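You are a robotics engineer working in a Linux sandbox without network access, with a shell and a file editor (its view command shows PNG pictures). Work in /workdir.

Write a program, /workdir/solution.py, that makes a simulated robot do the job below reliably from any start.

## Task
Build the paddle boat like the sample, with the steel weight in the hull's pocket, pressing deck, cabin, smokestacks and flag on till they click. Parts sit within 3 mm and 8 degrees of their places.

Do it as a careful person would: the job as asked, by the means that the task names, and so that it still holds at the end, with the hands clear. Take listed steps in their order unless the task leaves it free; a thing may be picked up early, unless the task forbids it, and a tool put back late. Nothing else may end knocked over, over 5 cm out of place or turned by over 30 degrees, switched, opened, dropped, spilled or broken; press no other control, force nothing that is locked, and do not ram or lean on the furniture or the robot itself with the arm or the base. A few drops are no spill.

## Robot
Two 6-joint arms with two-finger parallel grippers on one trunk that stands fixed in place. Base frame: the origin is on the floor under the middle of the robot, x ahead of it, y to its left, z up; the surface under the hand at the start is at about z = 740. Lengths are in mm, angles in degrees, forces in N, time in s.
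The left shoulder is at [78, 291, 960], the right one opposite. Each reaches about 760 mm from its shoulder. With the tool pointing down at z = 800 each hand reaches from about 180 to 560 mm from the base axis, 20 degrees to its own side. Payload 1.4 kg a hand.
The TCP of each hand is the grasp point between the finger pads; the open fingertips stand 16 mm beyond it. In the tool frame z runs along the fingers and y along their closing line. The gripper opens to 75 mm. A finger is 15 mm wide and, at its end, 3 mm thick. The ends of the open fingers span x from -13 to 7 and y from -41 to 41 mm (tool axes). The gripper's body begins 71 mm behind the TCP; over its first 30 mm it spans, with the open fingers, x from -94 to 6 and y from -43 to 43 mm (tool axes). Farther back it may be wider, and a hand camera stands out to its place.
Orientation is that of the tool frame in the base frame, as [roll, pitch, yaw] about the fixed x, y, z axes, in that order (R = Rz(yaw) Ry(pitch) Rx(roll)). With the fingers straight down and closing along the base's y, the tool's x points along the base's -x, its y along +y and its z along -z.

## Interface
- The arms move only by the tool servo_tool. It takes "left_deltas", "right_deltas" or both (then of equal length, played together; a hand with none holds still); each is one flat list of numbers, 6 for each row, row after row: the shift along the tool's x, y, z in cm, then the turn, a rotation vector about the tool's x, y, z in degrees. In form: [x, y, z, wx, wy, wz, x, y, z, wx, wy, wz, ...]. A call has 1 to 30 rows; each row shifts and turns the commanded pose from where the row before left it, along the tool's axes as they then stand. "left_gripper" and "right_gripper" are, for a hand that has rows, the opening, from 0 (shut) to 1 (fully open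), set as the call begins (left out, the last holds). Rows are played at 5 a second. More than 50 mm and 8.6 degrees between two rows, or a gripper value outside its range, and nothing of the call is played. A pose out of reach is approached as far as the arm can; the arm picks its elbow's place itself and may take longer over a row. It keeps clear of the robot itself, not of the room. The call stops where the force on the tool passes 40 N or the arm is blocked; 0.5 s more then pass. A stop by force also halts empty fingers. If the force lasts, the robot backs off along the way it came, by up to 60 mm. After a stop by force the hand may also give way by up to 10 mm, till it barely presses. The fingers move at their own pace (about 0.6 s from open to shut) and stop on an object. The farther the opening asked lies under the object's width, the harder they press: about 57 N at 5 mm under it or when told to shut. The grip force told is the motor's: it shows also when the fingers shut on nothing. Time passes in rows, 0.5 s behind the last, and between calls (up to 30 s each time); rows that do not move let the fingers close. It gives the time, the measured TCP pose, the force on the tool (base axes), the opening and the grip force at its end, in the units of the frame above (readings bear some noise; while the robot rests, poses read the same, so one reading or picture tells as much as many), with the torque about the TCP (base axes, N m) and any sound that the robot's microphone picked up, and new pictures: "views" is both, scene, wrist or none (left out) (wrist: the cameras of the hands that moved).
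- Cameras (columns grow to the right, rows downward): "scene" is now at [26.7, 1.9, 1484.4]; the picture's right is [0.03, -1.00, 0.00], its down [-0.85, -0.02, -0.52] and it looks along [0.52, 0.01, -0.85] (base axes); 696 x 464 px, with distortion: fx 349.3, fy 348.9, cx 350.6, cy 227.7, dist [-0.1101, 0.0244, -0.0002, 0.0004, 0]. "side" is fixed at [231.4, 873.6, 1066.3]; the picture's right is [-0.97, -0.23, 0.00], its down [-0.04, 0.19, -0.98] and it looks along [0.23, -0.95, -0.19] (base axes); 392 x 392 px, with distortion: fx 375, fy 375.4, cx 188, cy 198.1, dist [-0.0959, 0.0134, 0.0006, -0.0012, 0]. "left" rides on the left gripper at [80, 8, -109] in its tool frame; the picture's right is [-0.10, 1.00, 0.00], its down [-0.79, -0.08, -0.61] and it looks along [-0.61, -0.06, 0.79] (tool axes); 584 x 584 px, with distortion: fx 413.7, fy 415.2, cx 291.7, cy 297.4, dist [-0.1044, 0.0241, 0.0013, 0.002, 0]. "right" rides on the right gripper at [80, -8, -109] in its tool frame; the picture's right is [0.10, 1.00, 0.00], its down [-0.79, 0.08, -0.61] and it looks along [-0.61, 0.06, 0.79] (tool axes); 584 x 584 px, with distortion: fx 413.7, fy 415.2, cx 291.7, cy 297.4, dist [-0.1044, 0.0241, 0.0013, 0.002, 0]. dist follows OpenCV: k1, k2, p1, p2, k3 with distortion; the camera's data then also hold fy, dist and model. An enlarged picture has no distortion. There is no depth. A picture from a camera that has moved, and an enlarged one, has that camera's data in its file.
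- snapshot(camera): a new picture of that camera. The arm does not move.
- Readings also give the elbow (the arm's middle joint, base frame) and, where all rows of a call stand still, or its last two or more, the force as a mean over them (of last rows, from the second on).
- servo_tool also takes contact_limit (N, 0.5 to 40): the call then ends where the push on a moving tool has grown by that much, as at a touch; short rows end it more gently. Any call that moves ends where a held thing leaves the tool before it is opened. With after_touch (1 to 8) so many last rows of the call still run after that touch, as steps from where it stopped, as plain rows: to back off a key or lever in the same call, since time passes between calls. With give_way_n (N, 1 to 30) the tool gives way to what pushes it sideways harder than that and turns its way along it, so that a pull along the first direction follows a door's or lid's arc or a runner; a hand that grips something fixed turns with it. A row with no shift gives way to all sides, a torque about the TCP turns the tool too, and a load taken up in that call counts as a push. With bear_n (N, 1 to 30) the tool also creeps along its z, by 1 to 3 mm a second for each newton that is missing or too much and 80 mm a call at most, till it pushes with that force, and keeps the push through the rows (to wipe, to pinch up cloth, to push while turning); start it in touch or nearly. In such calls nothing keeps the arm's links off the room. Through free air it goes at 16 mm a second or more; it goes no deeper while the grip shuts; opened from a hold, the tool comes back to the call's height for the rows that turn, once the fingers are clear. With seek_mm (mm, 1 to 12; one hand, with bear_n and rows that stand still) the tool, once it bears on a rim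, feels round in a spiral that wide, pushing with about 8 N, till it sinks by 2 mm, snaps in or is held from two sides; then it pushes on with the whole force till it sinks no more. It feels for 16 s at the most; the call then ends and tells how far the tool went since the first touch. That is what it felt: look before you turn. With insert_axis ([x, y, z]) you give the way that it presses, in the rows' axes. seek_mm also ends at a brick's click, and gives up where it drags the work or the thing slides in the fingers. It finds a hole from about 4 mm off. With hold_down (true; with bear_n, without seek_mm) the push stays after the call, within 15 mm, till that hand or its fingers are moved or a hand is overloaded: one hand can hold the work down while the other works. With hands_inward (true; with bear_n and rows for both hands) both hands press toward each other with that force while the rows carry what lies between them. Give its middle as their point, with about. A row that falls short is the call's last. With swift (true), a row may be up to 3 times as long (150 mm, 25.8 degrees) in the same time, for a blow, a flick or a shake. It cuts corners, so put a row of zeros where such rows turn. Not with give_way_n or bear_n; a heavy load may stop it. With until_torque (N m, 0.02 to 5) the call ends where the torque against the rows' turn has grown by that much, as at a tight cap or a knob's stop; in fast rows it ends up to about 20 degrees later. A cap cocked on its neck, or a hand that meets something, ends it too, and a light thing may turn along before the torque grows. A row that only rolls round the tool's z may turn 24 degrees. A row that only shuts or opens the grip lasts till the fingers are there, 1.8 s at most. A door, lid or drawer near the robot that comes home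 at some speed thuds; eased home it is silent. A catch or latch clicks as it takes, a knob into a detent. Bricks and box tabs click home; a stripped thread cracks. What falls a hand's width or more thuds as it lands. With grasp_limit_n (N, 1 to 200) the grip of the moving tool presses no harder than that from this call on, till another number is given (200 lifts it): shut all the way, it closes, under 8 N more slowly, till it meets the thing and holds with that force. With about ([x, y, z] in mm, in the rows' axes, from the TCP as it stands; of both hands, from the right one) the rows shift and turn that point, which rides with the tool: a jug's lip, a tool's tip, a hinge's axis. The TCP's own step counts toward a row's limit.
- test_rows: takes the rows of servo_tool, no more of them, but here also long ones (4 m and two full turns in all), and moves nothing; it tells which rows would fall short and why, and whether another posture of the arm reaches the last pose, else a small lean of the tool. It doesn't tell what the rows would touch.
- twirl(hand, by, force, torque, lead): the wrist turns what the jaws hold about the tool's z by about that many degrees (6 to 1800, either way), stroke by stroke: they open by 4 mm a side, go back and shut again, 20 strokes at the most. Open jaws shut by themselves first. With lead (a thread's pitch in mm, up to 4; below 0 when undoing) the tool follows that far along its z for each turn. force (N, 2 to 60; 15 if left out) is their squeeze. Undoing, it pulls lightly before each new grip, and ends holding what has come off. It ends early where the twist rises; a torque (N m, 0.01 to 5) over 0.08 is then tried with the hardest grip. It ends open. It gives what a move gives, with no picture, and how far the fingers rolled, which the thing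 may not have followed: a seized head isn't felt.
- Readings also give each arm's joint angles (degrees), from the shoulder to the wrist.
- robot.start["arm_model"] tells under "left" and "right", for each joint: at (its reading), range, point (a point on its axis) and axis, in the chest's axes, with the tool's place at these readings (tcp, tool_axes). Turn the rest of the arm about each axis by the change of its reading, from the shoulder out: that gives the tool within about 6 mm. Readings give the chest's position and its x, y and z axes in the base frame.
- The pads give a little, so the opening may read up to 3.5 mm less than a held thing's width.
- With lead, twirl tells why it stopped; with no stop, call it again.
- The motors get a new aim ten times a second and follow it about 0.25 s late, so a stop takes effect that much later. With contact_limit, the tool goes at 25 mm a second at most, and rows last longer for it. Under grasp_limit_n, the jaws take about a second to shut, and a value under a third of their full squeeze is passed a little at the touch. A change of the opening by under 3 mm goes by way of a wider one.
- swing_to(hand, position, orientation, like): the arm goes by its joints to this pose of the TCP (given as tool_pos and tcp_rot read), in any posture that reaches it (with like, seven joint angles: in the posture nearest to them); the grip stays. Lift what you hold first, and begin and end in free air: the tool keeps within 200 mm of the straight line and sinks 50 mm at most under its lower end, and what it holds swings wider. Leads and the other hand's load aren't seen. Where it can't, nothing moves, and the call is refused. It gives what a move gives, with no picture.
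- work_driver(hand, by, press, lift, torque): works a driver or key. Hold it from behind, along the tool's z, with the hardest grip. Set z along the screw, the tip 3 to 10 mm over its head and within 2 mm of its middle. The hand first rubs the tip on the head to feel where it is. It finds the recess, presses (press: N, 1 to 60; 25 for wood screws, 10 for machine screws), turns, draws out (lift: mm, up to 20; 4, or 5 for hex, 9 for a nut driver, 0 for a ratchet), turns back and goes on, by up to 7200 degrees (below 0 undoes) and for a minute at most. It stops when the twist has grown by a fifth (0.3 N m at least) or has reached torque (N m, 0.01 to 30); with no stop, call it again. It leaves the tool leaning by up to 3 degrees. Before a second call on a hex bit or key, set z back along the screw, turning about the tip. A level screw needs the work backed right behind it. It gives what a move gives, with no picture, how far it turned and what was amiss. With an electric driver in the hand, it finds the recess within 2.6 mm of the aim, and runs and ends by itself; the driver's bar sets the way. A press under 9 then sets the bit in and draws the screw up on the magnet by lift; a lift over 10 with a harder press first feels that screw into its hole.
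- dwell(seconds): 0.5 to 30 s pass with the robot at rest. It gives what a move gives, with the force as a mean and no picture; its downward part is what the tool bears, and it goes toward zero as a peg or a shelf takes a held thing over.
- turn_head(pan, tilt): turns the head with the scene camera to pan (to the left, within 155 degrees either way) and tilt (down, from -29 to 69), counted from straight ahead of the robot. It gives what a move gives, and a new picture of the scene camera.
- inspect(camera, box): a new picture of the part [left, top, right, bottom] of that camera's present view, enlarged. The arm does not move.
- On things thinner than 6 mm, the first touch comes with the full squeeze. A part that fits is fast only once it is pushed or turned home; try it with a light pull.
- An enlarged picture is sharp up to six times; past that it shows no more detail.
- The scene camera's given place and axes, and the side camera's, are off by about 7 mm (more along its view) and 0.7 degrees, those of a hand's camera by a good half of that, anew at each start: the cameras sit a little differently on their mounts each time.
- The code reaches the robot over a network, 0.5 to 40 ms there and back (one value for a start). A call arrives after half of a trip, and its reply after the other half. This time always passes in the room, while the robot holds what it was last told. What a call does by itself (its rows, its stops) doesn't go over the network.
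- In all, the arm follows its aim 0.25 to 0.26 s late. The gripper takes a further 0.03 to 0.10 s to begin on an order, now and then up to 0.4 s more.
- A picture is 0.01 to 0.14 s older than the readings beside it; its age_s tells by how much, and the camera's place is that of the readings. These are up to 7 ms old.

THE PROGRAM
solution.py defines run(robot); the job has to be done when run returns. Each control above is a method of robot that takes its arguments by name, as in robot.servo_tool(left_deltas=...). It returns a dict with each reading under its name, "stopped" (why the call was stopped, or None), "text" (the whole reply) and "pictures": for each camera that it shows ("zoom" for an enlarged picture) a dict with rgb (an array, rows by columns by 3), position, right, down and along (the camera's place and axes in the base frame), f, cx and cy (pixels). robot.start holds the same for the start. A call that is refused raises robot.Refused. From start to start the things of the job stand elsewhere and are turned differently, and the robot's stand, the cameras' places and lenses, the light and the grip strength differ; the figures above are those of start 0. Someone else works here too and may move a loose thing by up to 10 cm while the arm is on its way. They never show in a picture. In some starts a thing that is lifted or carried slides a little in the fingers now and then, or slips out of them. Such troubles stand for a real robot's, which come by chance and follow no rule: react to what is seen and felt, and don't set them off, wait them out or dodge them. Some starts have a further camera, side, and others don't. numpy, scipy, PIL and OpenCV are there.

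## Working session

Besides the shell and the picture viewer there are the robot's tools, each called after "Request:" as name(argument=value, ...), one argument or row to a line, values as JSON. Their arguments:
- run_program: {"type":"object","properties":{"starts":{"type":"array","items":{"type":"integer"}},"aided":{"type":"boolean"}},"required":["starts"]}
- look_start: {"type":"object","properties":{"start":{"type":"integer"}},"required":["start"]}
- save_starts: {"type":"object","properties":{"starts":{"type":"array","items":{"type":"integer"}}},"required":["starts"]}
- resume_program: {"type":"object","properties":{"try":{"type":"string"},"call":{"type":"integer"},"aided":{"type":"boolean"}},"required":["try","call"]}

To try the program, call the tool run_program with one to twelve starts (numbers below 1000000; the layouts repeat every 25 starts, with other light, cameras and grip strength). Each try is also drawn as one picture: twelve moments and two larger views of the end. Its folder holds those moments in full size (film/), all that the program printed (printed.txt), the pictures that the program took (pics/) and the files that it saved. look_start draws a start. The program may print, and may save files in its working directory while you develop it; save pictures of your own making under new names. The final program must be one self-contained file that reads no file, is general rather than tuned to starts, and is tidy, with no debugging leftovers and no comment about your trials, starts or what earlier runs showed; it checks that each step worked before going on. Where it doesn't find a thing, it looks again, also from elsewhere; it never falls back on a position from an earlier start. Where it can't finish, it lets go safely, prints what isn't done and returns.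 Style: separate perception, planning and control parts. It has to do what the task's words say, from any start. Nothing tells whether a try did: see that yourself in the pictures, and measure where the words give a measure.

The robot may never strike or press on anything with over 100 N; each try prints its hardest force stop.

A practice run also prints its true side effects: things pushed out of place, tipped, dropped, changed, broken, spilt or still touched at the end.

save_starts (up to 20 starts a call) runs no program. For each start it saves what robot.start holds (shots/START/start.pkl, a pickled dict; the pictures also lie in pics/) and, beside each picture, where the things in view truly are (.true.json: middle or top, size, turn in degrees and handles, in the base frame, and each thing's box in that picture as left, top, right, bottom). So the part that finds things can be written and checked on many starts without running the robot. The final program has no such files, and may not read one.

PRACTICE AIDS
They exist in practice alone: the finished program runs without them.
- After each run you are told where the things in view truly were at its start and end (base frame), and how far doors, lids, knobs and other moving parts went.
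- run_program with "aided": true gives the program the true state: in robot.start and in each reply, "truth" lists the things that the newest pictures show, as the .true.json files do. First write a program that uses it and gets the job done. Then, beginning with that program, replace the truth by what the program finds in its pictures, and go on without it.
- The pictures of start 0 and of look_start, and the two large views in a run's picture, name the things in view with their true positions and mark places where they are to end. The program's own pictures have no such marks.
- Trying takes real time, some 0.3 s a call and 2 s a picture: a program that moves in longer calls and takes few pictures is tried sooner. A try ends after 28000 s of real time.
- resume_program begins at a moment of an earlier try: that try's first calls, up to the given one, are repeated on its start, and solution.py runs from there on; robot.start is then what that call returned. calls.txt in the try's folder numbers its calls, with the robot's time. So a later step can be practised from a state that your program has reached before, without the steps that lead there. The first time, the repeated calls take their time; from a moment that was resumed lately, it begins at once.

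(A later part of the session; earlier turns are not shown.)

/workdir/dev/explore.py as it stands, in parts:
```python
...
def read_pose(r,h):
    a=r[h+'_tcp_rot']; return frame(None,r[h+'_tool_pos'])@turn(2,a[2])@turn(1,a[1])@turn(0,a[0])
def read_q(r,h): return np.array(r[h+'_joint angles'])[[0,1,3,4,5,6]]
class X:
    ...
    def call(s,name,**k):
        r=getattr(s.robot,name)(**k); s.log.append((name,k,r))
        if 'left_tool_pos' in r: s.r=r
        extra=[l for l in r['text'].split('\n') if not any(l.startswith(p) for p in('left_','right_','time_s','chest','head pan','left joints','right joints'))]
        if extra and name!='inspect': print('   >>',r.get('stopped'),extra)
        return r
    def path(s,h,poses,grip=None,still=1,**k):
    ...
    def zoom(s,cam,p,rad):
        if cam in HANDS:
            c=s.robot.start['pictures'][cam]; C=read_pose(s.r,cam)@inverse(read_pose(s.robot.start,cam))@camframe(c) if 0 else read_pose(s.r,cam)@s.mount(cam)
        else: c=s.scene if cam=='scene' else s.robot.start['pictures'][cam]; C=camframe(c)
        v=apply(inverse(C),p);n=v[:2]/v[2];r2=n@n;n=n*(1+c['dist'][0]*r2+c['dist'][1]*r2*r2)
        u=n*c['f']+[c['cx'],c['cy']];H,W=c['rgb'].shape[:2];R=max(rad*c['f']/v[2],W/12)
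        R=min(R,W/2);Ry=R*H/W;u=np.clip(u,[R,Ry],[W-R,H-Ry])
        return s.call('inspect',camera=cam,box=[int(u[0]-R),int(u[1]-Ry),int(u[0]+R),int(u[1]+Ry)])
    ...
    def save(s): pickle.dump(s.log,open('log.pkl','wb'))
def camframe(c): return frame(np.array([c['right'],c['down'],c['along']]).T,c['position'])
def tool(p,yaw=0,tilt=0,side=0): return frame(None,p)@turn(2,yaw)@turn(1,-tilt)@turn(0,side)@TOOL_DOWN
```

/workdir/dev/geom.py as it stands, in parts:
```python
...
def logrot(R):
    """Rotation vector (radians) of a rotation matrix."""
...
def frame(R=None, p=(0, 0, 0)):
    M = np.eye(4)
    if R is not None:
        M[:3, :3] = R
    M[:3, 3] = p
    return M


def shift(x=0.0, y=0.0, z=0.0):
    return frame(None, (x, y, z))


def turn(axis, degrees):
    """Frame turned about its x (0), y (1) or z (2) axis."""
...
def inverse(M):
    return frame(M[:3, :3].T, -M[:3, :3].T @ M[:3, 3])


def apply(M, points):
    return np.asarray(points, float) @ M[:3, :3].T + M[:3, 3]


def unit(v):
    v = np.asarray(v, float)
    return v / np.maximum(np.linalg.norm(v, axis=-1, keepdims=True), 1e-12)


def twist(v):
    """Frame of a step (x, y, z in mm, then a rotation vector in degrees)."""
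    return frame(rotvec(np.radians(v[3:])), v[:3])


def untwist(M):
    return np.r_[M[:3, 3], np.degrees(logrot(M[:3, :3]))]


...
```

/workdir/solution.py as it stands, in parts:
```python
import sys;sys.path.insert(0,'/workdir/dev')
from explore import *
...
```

View /workdir/v/a.png

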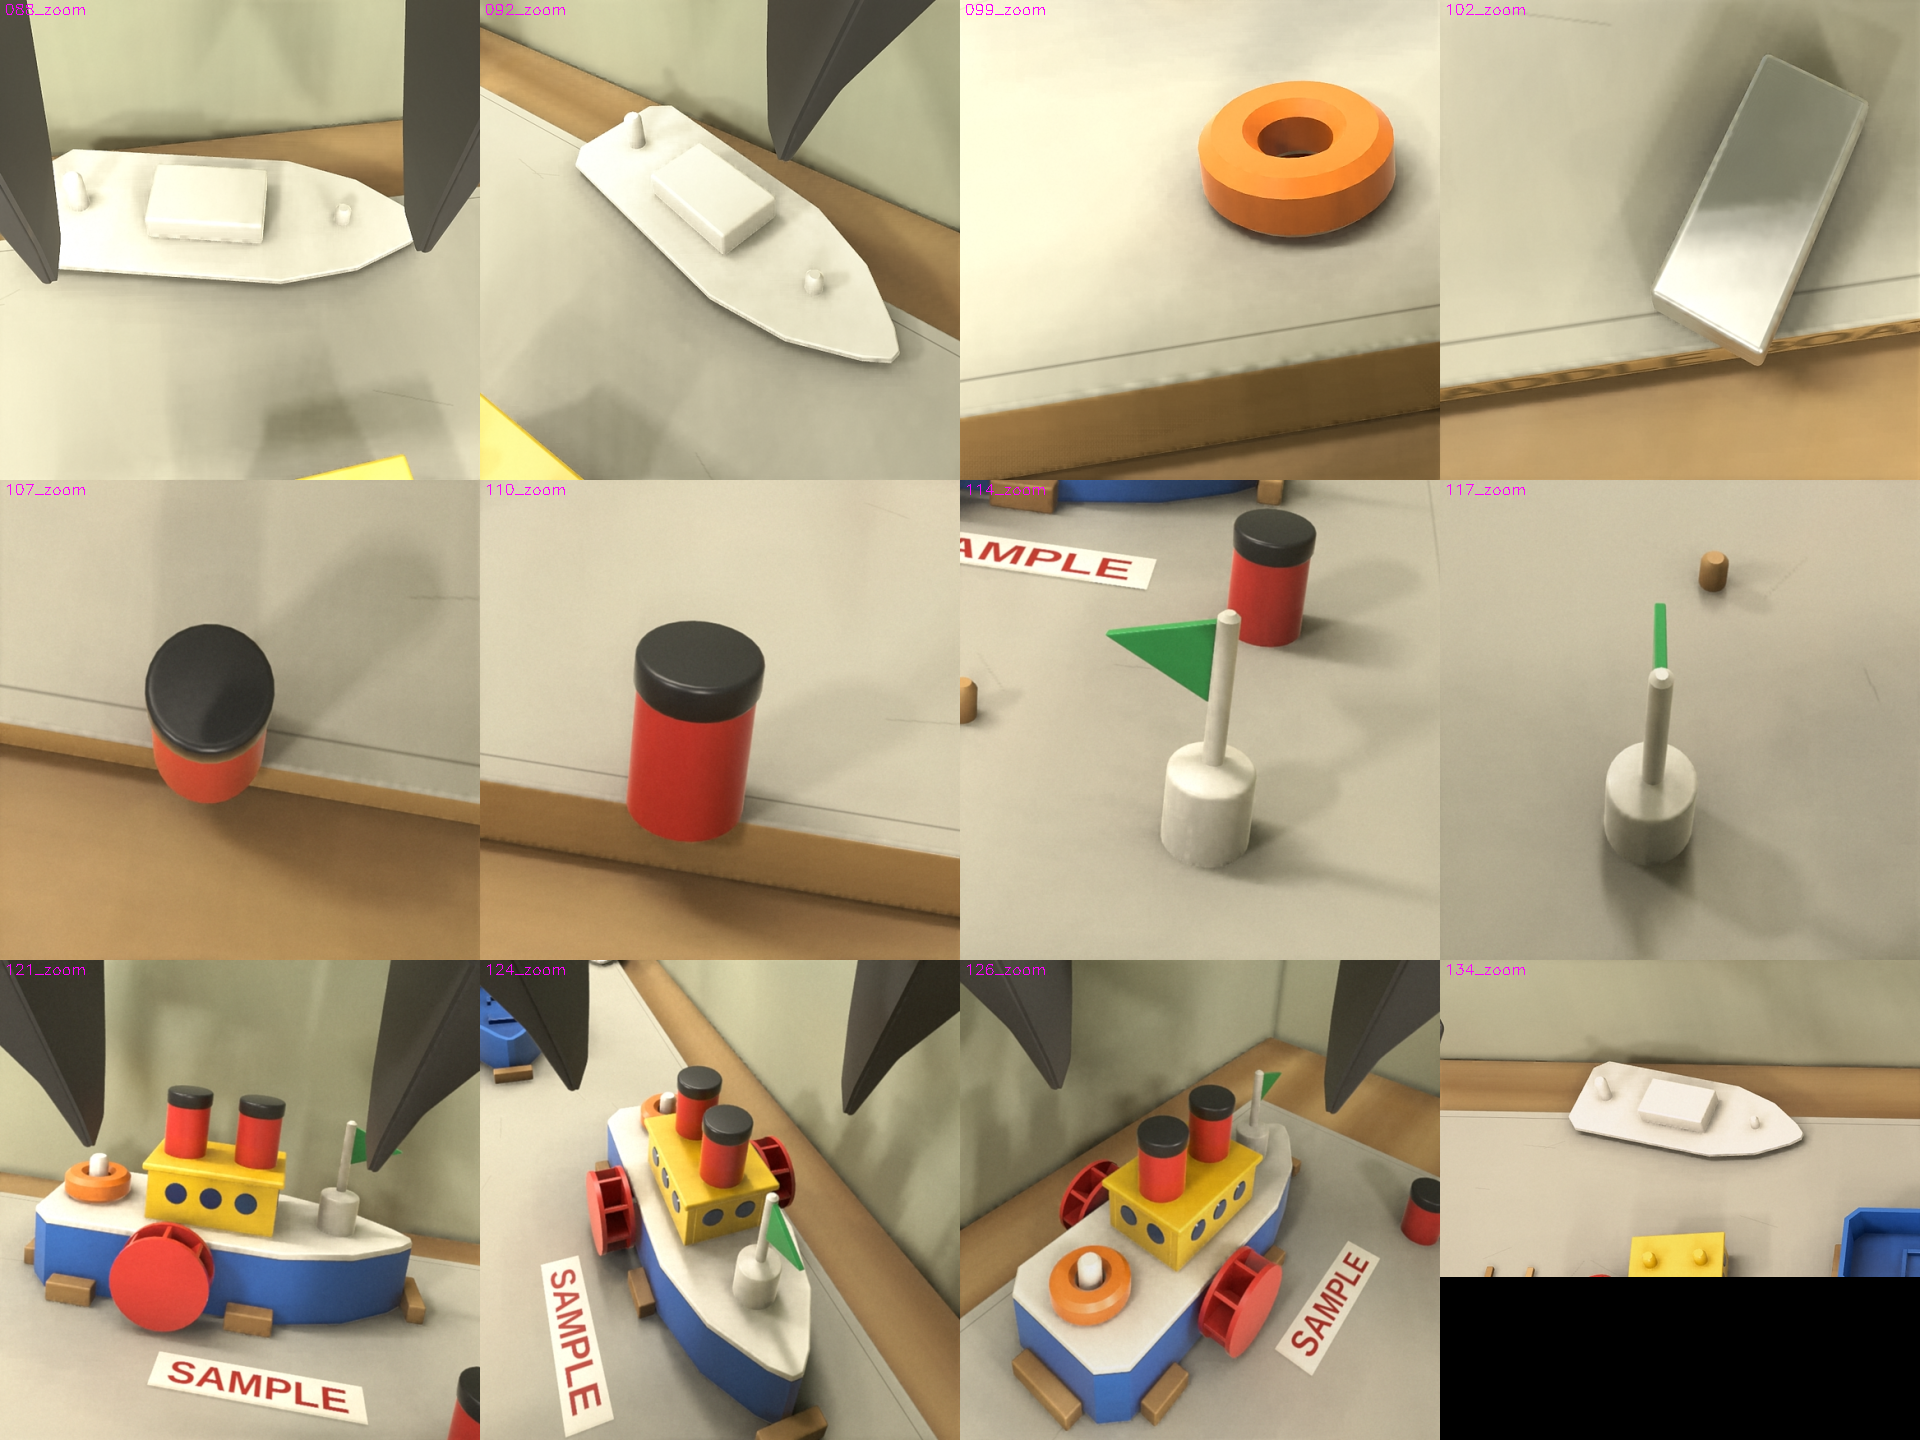

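```bash
cd /workdir; cat > dev/tools0.py <<'EOF'
import sys;sys.path.insert(0,'/workdir/dev')
from explore import *
np.set_printoptions(precision=2,suppress=True,linewidth=200)
def zooms(path):
    log=pickle.load(open(path,'rb')); out=[];last=log[0][2]
    for n,k,r in log:
        if n=='inspect': out.append(dict(cam=k['camera'],pic=r['pictures']['zoom'],r=last))
        elif 'left_tool_pos' in r: last=r
    return out
def rect(pic,C,O,box,k=6):
    "O: frame of plane; box x0,x1,y0,y1"
    xs=np.arange(box[0],box[1],1/k);ys=np.arange(box[3],box[2],-1/k)
    X,Y=np.meshgrid(xs,ys);v=apply(inverse(C)@O,np.stack([X,Y,0*X],-1))
    u=(v[...,:2]/v[...,2:]*pic['f']+[pic['cx'],pic['cy']]).astype(np.float32)
    im=cv2.remap(np.ascontiguousarray(pic['rgb'][...,::-1]),u[...,0],u[...,1],cv2.INTER_CUBIC)
    for x in range(int(np.ceil(box[0]/10))*10,int(box[1]),10):
        c=int((x-box[0])*k);im[::4,c]=(255,0,255);cv2.putText(im,str(x),(c+2,12),0,.4,(0,0,255))
    for y in range(int(np.ceil(box[2]/10))*10,int(box[3]),10):
        c=min(int((box[3]-y)*k),im.shape[0]-1);im[c,::4]=(255,0,255);cv2.putText(im,str(y),(2,c-2),0,.4,(0,0,255))
    return im
EOF
python3 - <<'EOF'
exec(open('/workdir/dev/tools0.py').read())
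Z=zooms('/workdir/runs/004_start0/log.pkl')
print([(i,z['cam']) for i,z in enumerate(Z)])
p=Z[-4]['pic'];H=shift(475,56,752)@turn(2,-90)
a=rect(p,camframe(p),H@shift(z=28),(-100,100,-50,50),7)
p=Z[-3]['pic'];b=rect(p,camframe(p),shift(591,246,759)@turn(2,-102),(-100,100,-50,50),7)
cv2.imwrite('/workdir/v/a.png',np.vstack([a,b]))
EOF
```

```text
[(0, 'left'), (1, 'left'), (2, 'left'), (3, 'left'), (4, 'left'), (5, 'left'), (6, 'left'), (7, 'left'), (8, 'left'), (9, 'left'), (10, 'left'), (11, 'left'), (12, 'left'), (13, 'left'), (14, 'left'), (15, 'left'), (16, 'left'), (17, 'left'), (18, 'left'), (19, 'left'), (20, 'right'), (21, 'right'), (22, 'right'), (23, 'right'), (24, 'right'), (25, 'right'), (26, 'right'), (27, 'right'), (28, 'right'), (29, 'right'), (30, 'right'), (31, 'scene'), (32, 'scene'), (33, 'scene'), (34, 'scene')]
```

View /workdir/v/a.png

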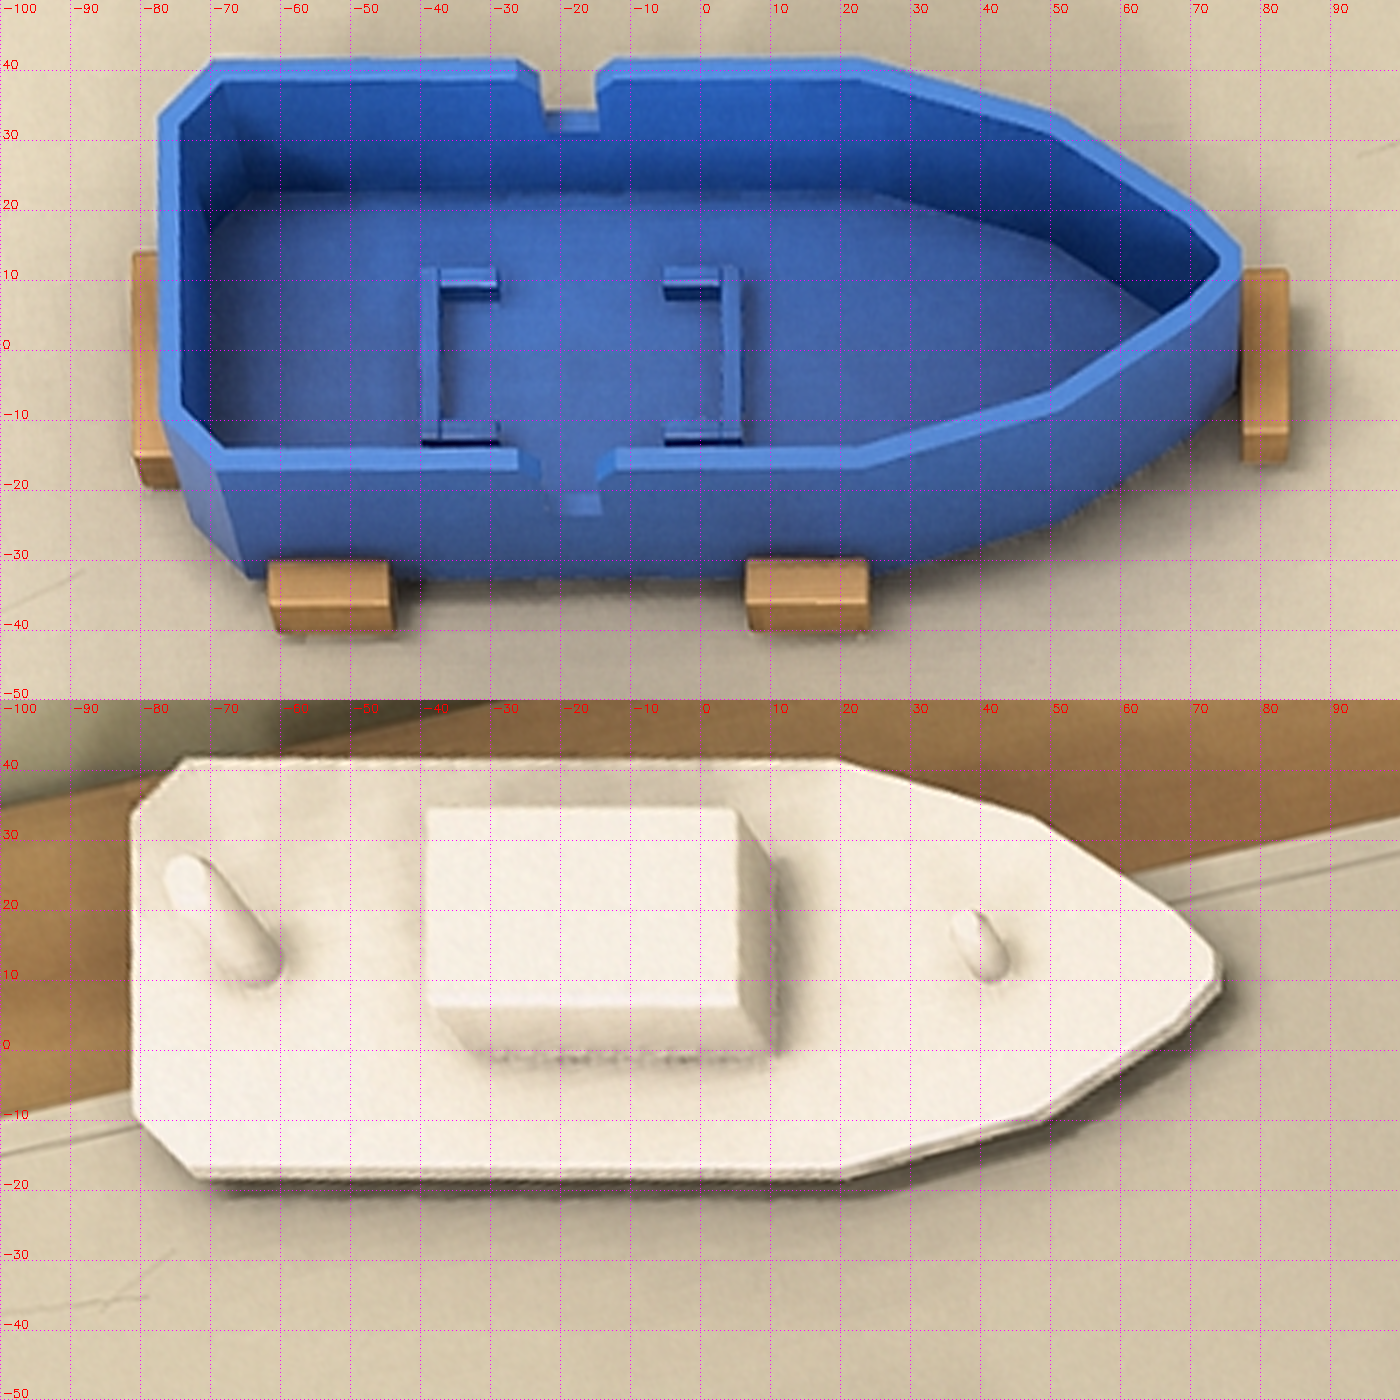

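```bash
cd /workdir; cat > dev/shapes.py <<'EOF'
import numpy as np
from scipy.spatial import ConvexHull
from geom import *

COLOURS = ("blue", "yellow", "red", "orange", "green", "black", "navy", "white", "steel", "wood", "grey")
BLUE, YELLOW, RED, ORANGE, GREEN, BLACK, NAVY, WHITE, STEEL, WOOD, GREY = range(len(COLOURS))


class Shape:
    """A thing as convex solids, which hide what lies behind them, and as points on its edges."""

    def __init__(self, spacing=2.0):
        self.spacing = spacing
        self.solids, self._edges = [], []

    def solid(self, corners, colour):
        corners = np.asarray(corners, float)
        hull = ConvexHull(corners)
        planes = hull.equations[np.unique(hull.equations.round(4), axis=0, return_index=True)[1]]
        corners = corners[hull.vertices]
        centre = (corners.min(0) + corners.max(0)) / 2
        self.solids.append((planes, corners, colour, centre, np.linalg.norm(corners - centre, axis=1).max()))

    def edge(self, a, b, normal_a, normal_b, colour, mark=False, count=None):
        """An edge between two faces; a mark is one that shows even where they lie flush."""
        a, b = np.asarray(a, float), np.asarray(b, float)
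        length = np.linalg.norm(b - a)
        count = count or max(1, round(length / self.spacing))
        for t in (np.arange(count) + 0.5) / count:
            self._edges.append(np.r_[a + t * (b - a), (b - a) / length, unit(normal_a), unit(normal_b),
                                     colour, mark, length / count])

    def rim(self, outline, z, colour, up=1.0, outward=1.0):
        """The edges of a level, counter-clockwise outline between a level face and upright walls."""
        for a, b in zip(outline, np.roll(outline, -1, 0)):
            self.edge([*a, z], [*b, z], [0, 0, up], outward * np.array([b[1] - a[1], a[0] - b[0], 0]), colour)

    def corners(self, outline, low, high, colour):
        for a, b, c in zip(np.roll(outline, 1, 0), outline, np.roll(outline, -1, 0)):
            self.edge([*b, low], [*b, high], [b[1] - a[1], a[0] - b[0], 0], [c[1] - b[1], b[0] - c[0], 0], colour)

    def slab(self, outline, low, high, colour):
        self.solid([[*p, z] for p in outline for z in (low, high)], colour)

    def prism(self, outline, low, high, colour, rooted=False):
        """An upright convex prism; a rooted one grows out of a face below it."""
        self.slab(outline, low, high, colour)
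        self.rim(outline, high, colour)
        self.rim(outline, low, colour, up=1.0 if rooted else -1.0)
        self.corners(outline, low, high, colour)

    def lathe(self, profile, colour, place=np.eye(4), rooted=False, hollow=False, sides=24):
        """A round body from its convex (radius, height) profile, bottom to top, or round the section of a ring."""
        profile = np.asarray(profile, float)
        R = place[:3, :3]
        angles = np.arange(sides + 1) * 2 * np.pi / sides
        swell = 2 / (1 + np.cos(np.pi / sides))

        def at(p, a, k=1.0):
            return apply(place, [k * p[0] * np.cos(a), k * p[0] * np.sin(a), p[1]])

        def facing(n, a):
            return R @ [n[0] * np.cos(a), n[0] * np.sin(a), n[1]]

        steps = np.diff(np.vstack([profile, profile[:1]]) if hollow else profile, axis=0)
        normals = list(unit(np.c_[steps[:, 1], -steps[:, 0]]))
        around = normals[-1:] + normals if hollow else [(0, 1.0 if rooted else -1.0)] + normals + [(0, 1.0)]
        half = np.pi / sides
        for i, p in enumerate(profile):
            for a in angles[:-1]:
                k = 1 / np.cos(half)
                self.edge(at(p, a - half, k), at(p, a + half, k), facing(around[i], a), facing(around[i + 1], a), colour, count=1)
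                if i < len(steps) and abs(normals[i][0]) > 0.1:
                    self.edge(at(p, a, swell), at(p + steps[i], a, swell), facing(normals[i], a - half),
                              facing(normals[i], a + half), colour)
        if hollow:
            for i in range(0, sides, 2):
                self.solid([at(p, a) for p in profile for a in angles[i:i + 3]], colour)
        else:
            self.solid([at(p, a) for p in profile for a in angles[:-1]], colour)

    def polyhedron(self, corners, colour):
        """A convex body with all its sharp edges."""
        corners = np.asarray(corners, float)
        self.solid(corners, colour)
        hull = ConvexHull(corners)
        for i, others in enumerate(hull.neighbors):
            for j in others[others > i]:
                na, nb = hull.equations[i, :3], hull.equations[j, :3]
                if na @ nb < 0.9999:
                    a, b = corners[np.intersect1d(hull.simplices[i], hull.simplices[j])]
                    self.edge(a, b, na, nb, colour)

    def disc(self, place, radius, colour):
        """A round spot of colour on a face."""
        ring = [apply(place, [radius * np.cos(a), radius * np.sin(a), 0]) for a in np.arange(13) * np.pi / 6]
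        for a, b in zip(ring, ring[1:]):
            self.edge(a, b, place[:3, 2], place[:3, 2], colour, mark=True, count=1)
        self.solid([p + h * place[:3, 2] for p in ring[:-1] for h in (-0.2, 0.05)], colour)

    def done(self):
        E = np.array(self._edges).reshape(-1, 15)
        self.points, self.tangents, self.normal_a, self.normal_b = E[:, :3], E[:, 3:6], E[:, 6:9], E[:, 9:12]
        self.colours, self.lengths = E[:, 12].astype(int), E[:, 14]
        self.sharp = (E[:, 13] > 0) | ((self.normal_a * self.normal_b).sum(1) < 0.8)
        self.vertices = np.vstack([s[1] for s in self.solids])
        self.centre = (self.vertices.min(0) + self.vertices.max(0)) / 2
        self.radius = np.linalg.norm(self.vertices - self.centre, axis=1).max()
        self.centres, self.radii = np.array([s[3] for s in self.solids]), np.array([s[4] for s in self.solids])
        return self

    def cast(self, origin, rays):
        """How far each unit ray goes till it meets the shape, and the colour that it meets."""
        depth, colour = np.full(len(rays), np.inf), np.full(len(rays), -1)
        towards = self.centres - origin
        near = (towards ** 2).sum(1) - (rays @ towards.T) ** 2 < self.radii ** 2
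        for k in np.flatnonzero(near.any(0)):
            planes, index = self.solids[k][0], np.flatnonzero(near[:, k])
            slope = rays[index] @ planes[:, :3].T
            t = -(planes[:, :3] @ origin + planes[:, 3]) / np.where(np.abs(slope) < 1e-9, 1e-9, slope)
            enter, leave = np.where(slope < 0, t, -np.inf).max(1), np.where(slope < 0, np.inf, t).min(1)
            hit = (enter < leave) & (enter > 0) & (enter < depth[index])
            depth[index[hit]], colour[index[hit]] = enter[hit], self.solids[k][2]
        return depth, colour

    def distance(self, points):
        """A lower bound of the points' distance from the shape, negative inside it."""
        return np.min([(points @ s[0][:, :3].T + s[0][:, 3]).max(-1) for s in self.solids], axis=0)


def rectangle(x0, x1, y0, y1):
    return np.array([[x0, y0], [x1, y0], [x1, y1], [x0, y1]], float)


def inset(outline, by):
    """A counter-clockwise outline moved inward."""
    steps = np.roll(outline, -1, 0) - outline
    after = unit(np.c_[-steps[:, 1], steps[:, 0]])
    before = np.roll(after, 1, 0)
    return outline + by * (before + after) / (1 + (before * after).sum(1))[:, None]


def peg(radius, low, high, bevel):
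    return [(radius, low), (radius, high - bevel[1]), (radius - bevel[0], high)]
EOF
cat > dev/pm.py <<'EOF'
"parametric models for measuring"
from shapes import *
def outline(p):
    h=np.array([(-77,p['y0']),(p['x1'],29),(p['x2'],29),(p['x3'],p['y3']),(p['x4'],p['y4']),(77,p['y5'])],float)
    return np.vstack([h*[1,-1],h[::-1]])
OUT=dict(y0=21,x1=-69,x2=23,x3=51,y3=21,x4=71,y4=8,y5=2)
def hull(p):
    s=Shape(3);o=outline(p);i=inset(o,p['wall']);H=p['H'];nx,nw,nc,nz,ncz=p['nx'],p['nw'],p['nc'],p['nz'],p['ncz']
    s.slab(o,0,p['floor'],BLUE);s.rim(o,0,BLUE,up=-1);s.corners(o,0,H,BLUE);s.rim(i,p['floor'],BLUE,outward=-1)
    for k in range(len(o)):
        a,b,c,d=o[k],o[(k+1)%len(o)],i[(k+1)%len(o)],i[k];n=np.array([b[1]-a[1],a[0]-b[0],0])
        if abs(a[1])==29 and abs(b[1])==29:
            for q,r,sg in ((a,d,np.sign(a[0]-nx)),(b,c,np.sign(b[0]-nx))):
                pr=[(nx+sg*nc,H),(nx+sg*nw,ncz),(nx+sg*nw,nz),(nx,nz)]
                s.solid([[*e,z] for e in(q,r) for z in(0,H)]+[[x,e[1],z] for e in(q,r) for x,z in pr[:2]+[(nx+sg*nw,0)]],BLUE)
                for e,nn in((q,n),(r,-n)):
                    ch=[(e[0],H)]+pr
                    for (x0,z0),(x1,z1) in zip(ch,ch[1:]): s.edge([x0,e[1],z0],[x1,e[1],z1],[sg*(z1-z0)*1.0,0,sg*(x0-x1)],nn,BLUE)
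            s.slab(rectangle(nx-nw,nx+nw,*sorted([a[1],d[1]])),0,nz,BLUE)
        else:
            s.slab([a,b,c,d],0,H,BLUE);s.edge([*a,H],[*b,H],[0,0,1],n,BLUE);s.edge([*d,H],[*c,H],[0,0,1],-n,BLUE)
    px,pl,pw,pt,ph,pa=(p[k] for k in('px','pl','pw','pt','ph','pa'))
    for sg in(-1,1):
        u=np.array([(pl+pt,-pw-pt),(pl+pt,pw+pt),(pa,pw+pt),(pa,pw),(pl,pw),(pl,-pw),(pa,-pw),(pa,-pw-pt)])*sg+[px,0]
        s.rim(u,ph,BLUE)
        for r in (rectangle(pl,pl+pt,-pw-pt,pw+pt),rectangle(pa,pl,pw,pw+pt),rectangle(pa,pl,-pw-pt,-pw)): s.slab(r*sg+[px,0],0,ph,BLUE)
    for r in (rectangle(-84,-77.5,-15,15),rectangle(77.5,84,-12,12),*[rectangle(x-8.5,x+8.5,*y) for x in(-52,15) for y in((29.5,36),(-36,-29.5))]): s.slab(r,0,8,WOOD)
    return s.done()
HULL=dict(OUT,wall=3,H=28,floor=3,nx=-19,nw=4,nc=7,nz=18,ncz=25,px=-19,pl=21,pw=10,pt=2.5,ph=7,pa=12)
def deck(p):
    s=Shape(3);o=outline(dict(OUT,**p));t=p['t']
    s.prism(o,0,t,WHITE); s.prism(inset(o,p['lin']),-p['lip'],0,WHITE)
    s.prism(rectangle(p['bx']-p['bl'],p['bx']+p['bl'],-p['bw'],p['bw']),t,p['bh'],WHITE,rooted=True)
    s.lathe(peg(p['rr'],t,p['rh'],(p['rb'],p['rbz'])),WHITE,shift(p['rx']),rooted=True,sides=16)
    s.lathe(peg(p['fr'],t,p['fh'],(p['fb'],p['fbz'])),WHITE,shift(p['fx']),rooted=True,sides=16)
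    return s.done()
DECK=dict(t=3,lin=3.5,lip=4,bx=-8,bl=22,bw=14,bh=13,rr=3.5,rh=20,rb=1.5,rbz=2,rx=-60,fr=2.8,fh=9,fb=1,fbz=1.5,fx=45)
def cabin(p):
    s=Shape(2.5);L,W=p['L'],p['W']
    s.prism(rectangle(-L,L,-W,W),0,p['h'],YELLOW);s.prism(rectangle(-28,28,-p['rw'],p['rw']),p['h'],p['H'],YELLOW)
    for x in(-1,1):
        s.lathe(peg(p['pr'],p['H'],p['ph'],(p['pb'],p['pbz'])),YELLOW,shift(x*p['px']),rooted=True,sides=12)
        for k in(-1,0,1): s.disc(shift(k*p['wx'],x*(W+p['wo']),p['wz'])@turn(0,-90*x),p['wr'],NAVY)
        for k in(-1,1): s.disc(shift(x*(L+p['wo']),k*p['wy'],p['wz'])@turn(1,90*x),p['wr'],NAVY)
    return s.done()
CABIN=dict(L=26,W=18,h=22,H=24,rw=20,pr=3.6,ph=32,pb=1.2,pbz=2,px=15,wx=14,wy=8,wz=14,wr=4.5,wo=.4)
def stack(p):
    s=Shape(2);s.lathe([(p['r'],0),(p['r'],p['h'])],RED,sides=32);s.lathe([(p['R'],p['h']),(p['R'],p['H']-p['b']),(p['R']-p['b'],p['H'])],BLACK,sides=32);return s.done()
STACK=dict(r=9,h=22,R=9.5,H=27,b=.6)
def ring(p):
    s=Shape(2);R,r,H,b,c=p['R'],p['r'],p['H'],p['b'],p['c']
    s.lathe([(R-b,0),(R,p['bz']),(R,H-p['bz']),(R-b,H),(r+c,H),(r,H-p['cz']),(r,p['cz']),(r+c,0)],ORANGE,hollow=True,sides=32);return s.done()
RING=dict(R=14,r=5.5,H=10,b=2,bz=1.5,c=2,cz=2)
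def flag(p):
    s=Shape(2);s.lathe(peg(p['r'],0,p['h'],(p['b'],p['b'])),WHITE);s.lathe(peg(p['pr'],p['h'],p['H'],(.8,1)),WHITE,rooted=True,sides=16)
    s.polyhedron([[x,y,z] for y in(-p['t'],p['t']) for x,z in((1.5,p['z0']),(1.5,p['z1']),(p['x2'],p['z2']))],GREEN);return s.done()
FLAG=dict(r=8,h=15,b=1,pr=2,H=47,t=.7,z0=31,z1=45,x2=22,z2=40)
def weight(p):
    s=Shape(2);s.prism(rectangle(-p['L'],p['L'],-p['W'],p['W']),0,p['H'],STEEL);return s.done()
WEIGHT=dict(L=20,W=9,H=11)
def axle(p):
    s=Shape(2.5);s.lathe([(p['r'],-p['a']),(p['r'],p['a'])],STEEL,turn(0,-90),sides=16)
    for sg in(-90,90):
        s.lathe([(p['R'],p['a']),(p['R'],p['a']+p['t'])],RED,turn(0,sg),sides=32);s.lathe([(p['R'],p['b']-p['t']),(p['R'],p['b'])],RED,turn(0,sg),sides=32)
        s.solid(apply(turn(0,sg),[[15*np.cos(a),15*np.sin(a),z] for a in np.arange(8)*np.pi/4 for z in(p['a'],p['b'])]),RED)
    return s.done()
AXLE=dict(r=3,a=32,b=46,R=18,t=2)
EOF
cat > dev/fit.py <<'EOF'
import numpy as np
import cv2
from geom import *
from shapes import *


class Pose:
    """A frame to be estimated, with its prior: a standard deviation for each of its own six axes, or a covariance."""

    def __init__(self, M, spread=None):
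        self.M, self.prior = M.copy(), M.copy()
        spread = np.asarray(spread, float) if spread is not None else None
        self.information = None if spread is None else np.diag(spread ** -2.0) if spread.ndim == 1 else np.linalg.inv(spread)
        self.covariance = None


def compose(chain):
    M = np.eye(4)
    for link in chain:
        M = M @ (link.M if isinstance(link, Pose) else link)
    return M


class Picture:
    """An image with its pinhole model and the chain of frames that places its camera."""

    def __init__(self, data, chain=None, white=(1.0, 1.0, 1.0)):
        self.f, self.centre = float(data["f"]), np.array([data["cx"], data["cy"]], float) - PIXEL_ORIGIN
        rgb = np.ascontiguousarray(data["rgb"])
        if "dist" in data:
            seen = np.array([[self.f, 0, self.centre[0]], [0, data["fy"], self.centre[1]], [0, 0, 1]])
            ideal = np.array([[self.f, 0, self.centre[0]], [0, self.f, self.centre[1]], [0, 0, 1]])
            rgb = cv2.undistort(rgb, seen, np.asarray(data["dist"], float), None, ideal)
        self.rgb = rgb
        self.size = np.array(rgb.shape[1::-1])
        self.image = cv2.GaussianBlur(rgb.astype(np.float32) / np.float32(white), (0, 0), 0.7)
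        self.reported = frame(np.array([data["right"], data["down"], data["along"]]).T, data["position"])
        u, _, vt = np.linalg.svd(self.reported[:3, :3])
        self.reported[:3, :3] = u @ vt
        self.chain = chain if chain is not None else [self.reported]

    @property
    def camera(self):
        return compose(self.chain)

    def pixels(self, local):
        return local[..., :2] / np.maximum(local[..., 2:], 1.0) * self.f + self.centre

    def project(self, points):
        return self.pixels(apply(inverse(self.camera), points))

    def rays(self, pixels):
        flat = (np.asarray(pixels, float) - self.centre) / self.f
        return unit(np.concatenate([flat, np.ones_like(flat[..., :1])], -1))

    def inside(self, pixels, margin=0.0):
        return ((pixels >= margin) & (pixels <= self.size - 1 - margin)).all(-1)

    def sample(self, pixels):
        pixels = pixels.astype(np.float32)
        return cv2.remap(self.image, pixels[..., 0], pixels[..., 1], cv2.INTER_LINEAR, borderMode=cv2.BORDER_REPLICATE)


PIXEL_ORIGIN = 0.5


def ramp(x, low, high):
    return np.clip((x - low) / (high - low), 0.0, 1.0)


def likeness(rgb, colour):
    """How well white-balanced pixels match a colour, from 0 to 1."""
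    r, g, b = rgb[..., 0] + 4, rgb[..., 1] + 4, rgb[..., 2] + 4
    if colour in (BLUE, NAVY):
        return ramp((b - r) / (b + r), 0.08, 0.22)
    if colour == YELLOW:
        return ramp((g - b) / (g + b), 0.12, 0.3) * ramp(g / r, 0.68, 0.76) * ramp(r / g, 0.85, 0.95)
    if colour == RED:
        return ramp((r - g) / (r + g), 0.2, 0.36) * ramp((g - b) / (r - b + 1e-3), 0.3, 0.2)
    if colour == ORANGE:
        return ramp((r - b) / (r + b), 0.38, 0.52) * ramp((g - b) / (r - b + 1e-3), 0.15, 0.25) * ramp(g / r, 0.8, 0.72)
    if colour == GREEN:
        return ramp((g - r) / (g + r), 0.07, 0.2) * ramp(g / b, 1.0, 1.15)
    top, low = np.maximum(np.maximum(r, g), b), np.minimum(np.minimum(r, g), b)
    if colour in (BLACK, GREY):
        return ramp(top, 135.0, 85.0) * ramp(top - low, 45.0, 25.0)
    return ramp((top - low) / (top + low), 0.24, 0.12)


class Body:
    """A shape at the end of a chain of frames. One that is not matched only hides others."""

    def __init__(self, shape, chain, matched=True):
        self.shape, self.chain, self.matched = shape, chain, matched

    @property
    def place(self):
        return compose(self.chain)


def cast(picture, bodies, pixels):
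    """Depth, colour and index of the nearest body behind each pixel."""
    rays, camera = picture.rays(pixels), picture.camera
    depth, colour, owner = np.full(len(rays), np.inf), np.full(len(rays), -1), np.full(len(rays), -1)
    for k, body in enumerate(bodies):
        M = inverse(body.place) @ camera
        d, c = body.shape.cast(M[:3, 3], rays @ M[:3, :3].T)
        nearer = d < depth
        depth[nearer], colour[nearer], owner[nearer] = d[nearer], c[nearer], k
    return depth, colour, owner


class Edges:
    """The edge points of a body that a picture should show, and the steps of colour found across them."""

    def __init__(self, picture, body, bodies, limit=400):
        self.picture, self.body = picture, body
        shape, M = body.shape, inverse(picture.camera) @ body.place
        eye = inverse(M)[:3, 3]
        view = unit(eye - shape.points)
        facing_a, facing_b = (shape.normal_a * view).sum(1), (shape.normal_b * view).sum(1)
        outline = facing_a * facing_b < 0
        local = apply(M, shape.points)
        pixels = picture.pixels(local)
        along = picture.pixels(local + 0.5 * shape.tangents @ M[:3, :3].T) - pixels
        span = 2 * np.linalg.norm(along, axis=1)
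        keep = outline | (shape.sharp & (np.minimum(facing_a, facing_b) > 0.08))
        keep &= picture.inside(pixels, 4) & (local[:, 2] > 10) & (span * local[:, 2] / picture.f > 0.25)
        index = np.flatnonzero(keep)
        self.expected = len(index)
        thinning = max(1.0, len(index) / (1.6 * limit))
        index = index[(np.arange(int(len(index) / thinning)) * thinning).astype(int)]
        normals = unit(np.c_[along[index, 1], -along[index, 0]])
        sides = np.concatenate([pixels[index] + k * 1.5 * normals for k in (-1, 1)])
        depth, colour, owner = (a.reshape(2, -1) for a in cast(picture, bodies, sides))
        distance = np.linalg.norm(local[index], axis=1)
        slack = 1.0 + 4.0 * distance / picture.f
        own = owner == bodies.index(body)
        hidden = (depth < distance - slack).all(0) | ((depth < distance - slack) & ~own).any(0) | ~own.any(0)
        lifted = shape.points[index] + 0.4 * unit(shape.normal_a[index] + shape.normal_b[index])
        hidden |= shape.cast(eye, unit(lifted - eye))[0] < np.linalg.norm(lifted - eye, axis=1) - 0.3
        shown = ~hidden
        self.index, self.normals, self.sides = index[shown], normals[shown], colour[:, shown]
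        self.outline = outline[self.index] | (self.sides[0] != self.sides[1])
        self.points, self.origins = shape.points[self.index], pixels[self.index]
        self.lengths = (span * shape.lengths)[self.index] * thinning

    def search(self, reach):
        """Rates every pixel within reach across each edge point as the place of that edge."""
        stride = max(1.0, reach / 14.0)
        half = int(np.ceil(reach / stride)) + 3
        steps = np.arange(-half, half + 1) * stride
        line = self.origins[:, None] + steps[None, :, None] * self.normals[:, None]
        aside = np.clip(self.lengths / 3, 1.0, 3.0)[:, None, None] * (self.normals[:, ::-1] * [1, -1])[:, None]
        rgb = sum(self.picture.sample(line + k * aside) for k in (-1, 0, 1)) / 3
        change = rgb[:, 2:] - rgb[:, :-2]
        bright = change.mean(2)
        step = np.sqrt(bright ** 2 + 0.5 * ((change - bright[..., None]) ** 2).mean(2))
        belief = np.ones_like(step)
        for side, sign in ((0, 1.0), (1, -1.0)):
            differs = self.sides[side] != self.sides[1 - side]
            for colour in np.unique(self.sides[side]):
                rows = self.sides[side] == colour
                if colour < 0:
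                    continue
                like = np.pad(likeness(rgb[rows], colour), ((0, 0), (2, 2)), mode="edge")
                near, far = (like[:, :-6], like[:, 6:]) if side == 0 else (like[:, 6:], like[:, :-6])
                fits = 0.1 + 0.9 * near
                if colour < WHITE or colour == GREY:
                    fits = fits * np.where(differs[rows, None], 1.0 - 0.85 * far, 1.0)
                elif colour == WHITE:
                    fits = fits * np.where((self.sides[1 - side][rows, None] < 0) & (sign * bright[rows] > 0), 0.5, 1.0)
                belief[rows] *= fits
        left, middle, right = step[:, :-2], step[:, 1:-1], step[:, 2:]
        peak = (middle >= left) & (middle > right) & self.picture.inside(line[:, 2:-2], 1)
        fine = np.clip(0.5 * (left - right) / np.minimum(left - 2 * middle + right, -1e-6), -0.5, 0.5)
        self.offsets = steps[2:-2] + fine * stride
        strength = middle ** 2 / (middle ** 2 + 8.0 ** 2) * (0.4 + 0.6 * middle / (step.max(1, keepdims=True) + 1e-6))
        self.ratings = np.where(peak, strength * belief[:, 1:-1], 0.0)

    def residuals(self, sigma):
        """For each point: how far the best step lies across it, and its weight."""
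        now = self.picture.project(apply(self.body.place, self.points))
        miss = self.offsets - ((now - self.origins) * self.normals).sum(1)[:, None]
        weight = self.ratings / (1 + (miss / sigma) ** 2) ** 2
        best = np.arange(len(miss)), weight.argmax(1)
        return miss[best], weight[best] * np.where(self.outline, 1.0, 0.5)

    def jacobians(self):
        """How each point moves across its edge with each free frame of the two chains."""
        camera = self.picture.camera
        world = apply(self.body.place, self.points)
        local = apply(inverse(camera), world)
        pull = np.c_[self.normals, -(self.normals * local[:, :2]).sum(1) / local[:, 2]] * (self.picture.f / local[:, 2:])
        pull = pull @ camera[:3, :3].T
        for chain, sign in ((self.body.chain, 1.0), (self.picture.chain, -1.0)):
            for k, link in enumerate(chain):
                if isinstance(link, Pose) and link.information is not None:
                    M = compose(chain[:k + 1])
                    yield link, sign * np.c_[pull @ M[:3, :3], np.radians(np.cross(world - M[:3, 3], pull)) @ M[:3, :3]]

    def support(self, sigma=1.5):
        """The share of the outline, by length, that the picture bears out."""
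        if not self.outline.any():
            return 0.0
        return float(np.average(ramp(self.residuals(sigma)[1], 0.05, 0.4)[self.outline], weights=self.lengths[self.outline]))


EDGE_NOISE = 1.5


def align(pictures, bodies, reaches=(12.0, 4.0), limit=400):
    """Moves the free frames till the bodies' edges lie on those in the pictures; returns the matches."""
    free = []
    for chain in [p.chain for p in pictures] + [b.chain for b in bodies]:
        free += [link for link in chain if isinstance(link, Pose) and link.information is not None and link not in free]
    matches, normal = [], None
    for reach in reaches:
        matches = [Edges(picture, body, bodies, limit) for picture in pictures for body in bodies if body.matched]
        matches = [m for m in matches if len(m.index) > 3]
        for match in matches:
            match.search(reach)
        for sigma in np.geomspace(reach * 0.8, max(1.0, reach * 0.2), 7):
            normal, pull = np.zeros((6 * len(free),) * 2), np.zeros(6 * len(free))
            for k, link in enumerate(free):
                own = slice(6 * k, 6 * k + 6)
                normal[own, own] = link.information
                pull[own] = link.information @ untwist(inverse(link.M) @ link.prior)
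            for match in matches:
                miss, weight = match.residuals(sigma)
                weight = weight * np.minimum(match.lengths / 6.0, 1.0) / max(EDGE_NOISE, 0.6 * sigma) ** 2
                J = np.zeros((len(miss), len(pull)))
                for link, block in match.jacobians():
                    J[:, 6 * free.index(link):6 * free.index(link) + 6] += block
                normal += J.T @ (J * weight[:, None])
                pull += J.T @ (weight * miss)
            for link, step in zip(free, np.linalg.solve(normal, pull).reshape(-1, 6)):
                link.M = link.M @ twist(step)
    covariance = np.linalg.inv(normal)
    for k, link in enumerate(free):
        link.covariance = covariance[6 * k:6 * k + 6, 6 * k:6 * k + 6]
    return matches
EOF
cat >> dev/tools0.py <<'EOF'
from fit import *
import pm
def draw(pic,matches,k=1,rot=False):
    im=cv2.resize(np.ascontiguousarray(pic.rgb[...,::-1]),None,fx=k,fy=k,interpolation=cv2.INTER_CUBIC)
    for m in matches:
        if m.picture is not pic: continue
        u=pic.project(apply(m.body.place,m.points)); w=m.residuals(1.5)[1] if hasattr(m,'ratings') else np.ones(len(u))
        for p,ww in zip(u,w): cv2.circle(im,tuple(np.round(((p+.5)*k-.5)*16).astype(int)),int(14),(0,200,0) if ww>.12 else (255,0,255),-1,cv2.LINE_AA,4)
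    return im[::-1,::-1] if rot else im
def sheet(ims,n,S,path='/workdir/v/a.png'):
    out=[]
    for im in ims:
        k=S/max(im.shape[:2]);im=cv2.resize(np.ascontiguousarray(im),None,fx=k,fy=k,interpolation=cv2.INTER_AREA if k<1 else cv2.INTER_CUBIC);c=np.zeros((S,S,3),np.uint8);c[:im.shape[0],:im.shape[1]]=im[:S,:S];out.append(c)
    while len(out)%n: out.append(0*out[0])
    cv2.imwrite(path,np.vstack([np.hstack(out[i:i+n]) for i in range(0,len(out),n)]))
def white_of(rgb):
    x=rgb.reshape(-1,3).astype(float);s=(x.max(1)-x.min(1))/(x.max(1)+x.min(1)+1);x=x[(s<.14)&(x.mean(1)>120)&(x.max(1)<250)];w=np.median(x/x.mean(1,keepdims=True),0);return w
EOF
cat > t1.py <<'EOF'
exec(open('/workdir/dev/tools0.py').read())
import time
Z=zooms('/workdir/runs/004_start0/log.pkl')
H=shift(475,56,752)@turn(2,-90); sh=pm.hull(pm.HULL); print(len(sh.points),len(sh.solids))
ims=[]
for i in (0,1,2,3,4,29,30,31):
    z=Z[i];p=Picture(z['pic'],white=white_of(z['pic']['rgb']))
    E=Pose(H,[15,15,15,4,4,4]);b=Body(sh,[E]);t=time.time()
    m=align([p],[b],(50,25,12,6,3))
    true_cam=H@inverse(E.M)@p.reported
    if z['cam']!='scene':
        rd=read_pose(z['r'],z['cam']);tt=true_cam@inverse(p.reported)@rd
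        print(i,z['cam'],'t%.2f'%(time.time()-t),'sup %.2f'%m[0].support(),'dp',tt[:3,3]-rd[:3,3],'dR',np.degrees(logrot(tt[:3,:3]@rd[:3,:3].T)),'tool',untwist(inverse(rd)@tt),read_q(z['r'],z['cam']),np.sqrt(np.diag(E.covariance)))
    ims.append(draw(p,m,rot=z['cam']!='scene'))
sheet(ims,4,480)
EOF
python3 t1.py
```

```text
674 29
0 left t0.03 sup 0.81 dp [  3.01   9.83 -10.19] dR [ 2.39  4.19 -1.27] tool [ 0.58  9.75 10.68 -1.79  4.2   2.01] [ 34.2  36.3  85.5  42.6 100.9  32.1] [0.08 0.21 0.19 0.16 0.23 0.22]
1 left t0.03 sup 0.97 dp [ 1.11  8.03 -7.33] dR [ 1.11  3.56 -1.37] tool [-7.41  3.24  7.35 -3.61  0.89  1.39] [25.5 52.1 52.2 75.3 90.3 84.6] [0.09 0.08 0.29 0.2  0.35 0.09]
2 left t0.03 sup 0.98 dp [ 0.62  8.48 -8.82] dR [ 2.18  3.96 -1.01] tool [8.25 4.93 7.61 2.41 3.9  0.62] [ 30.5  50.6  56.2  65.6  85.4 -28.5] [0.14 0.1  0.23 0.23 0.18 0.08]
3 left t0.03 sup 0.95 dp [-1.93  5.57 -8.15] dR [ 2.05  3.12 -1.23] tool [ 6.48 -2.89  7.13  3.59  1.48  0.63] [ 30.   50.5  56.9  68.8  80.8 -69.5] [0.15 0.09 0.22 0.22 0.16 0.07]
4 left t0.03 sup 0.72 dp [  4.89  10.92 -12.68] dR [ 3.48  3.92 -0.64] tool [ 3.22 10.89 13.23 -2.47  3.96  2.48] [ 40.3  25.2 112.   15.5 111.2  34.2] [0.12 0.39 0.2  0.14 0.22 0.44]
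29 right t0.03 sup 0.80 dp [-2.34 -3.04  0.82] dR [-2.21 -0.88  2.38] tool [ 1.88 -3.06 -1.57  1.25 -0.91 -2.99] [ 44.5  54.2  49.6  61.6 104.2  43.3] [0.1  0.22 0.2  0.16 0.23 0.23]
30 right t0.03 sup 0.91 dp [ 1.6  -1.73  1.8 ] dR [-2.03 -1.66  2.6 ] tool [ 0.06 -2.25 -1.93  1.47  0.93 -3.26] [ 39.1  52.9  54.7  54.6  83.2 -19.3] [0.21 0.14 0.31 0.19 0.19 0.09]
```

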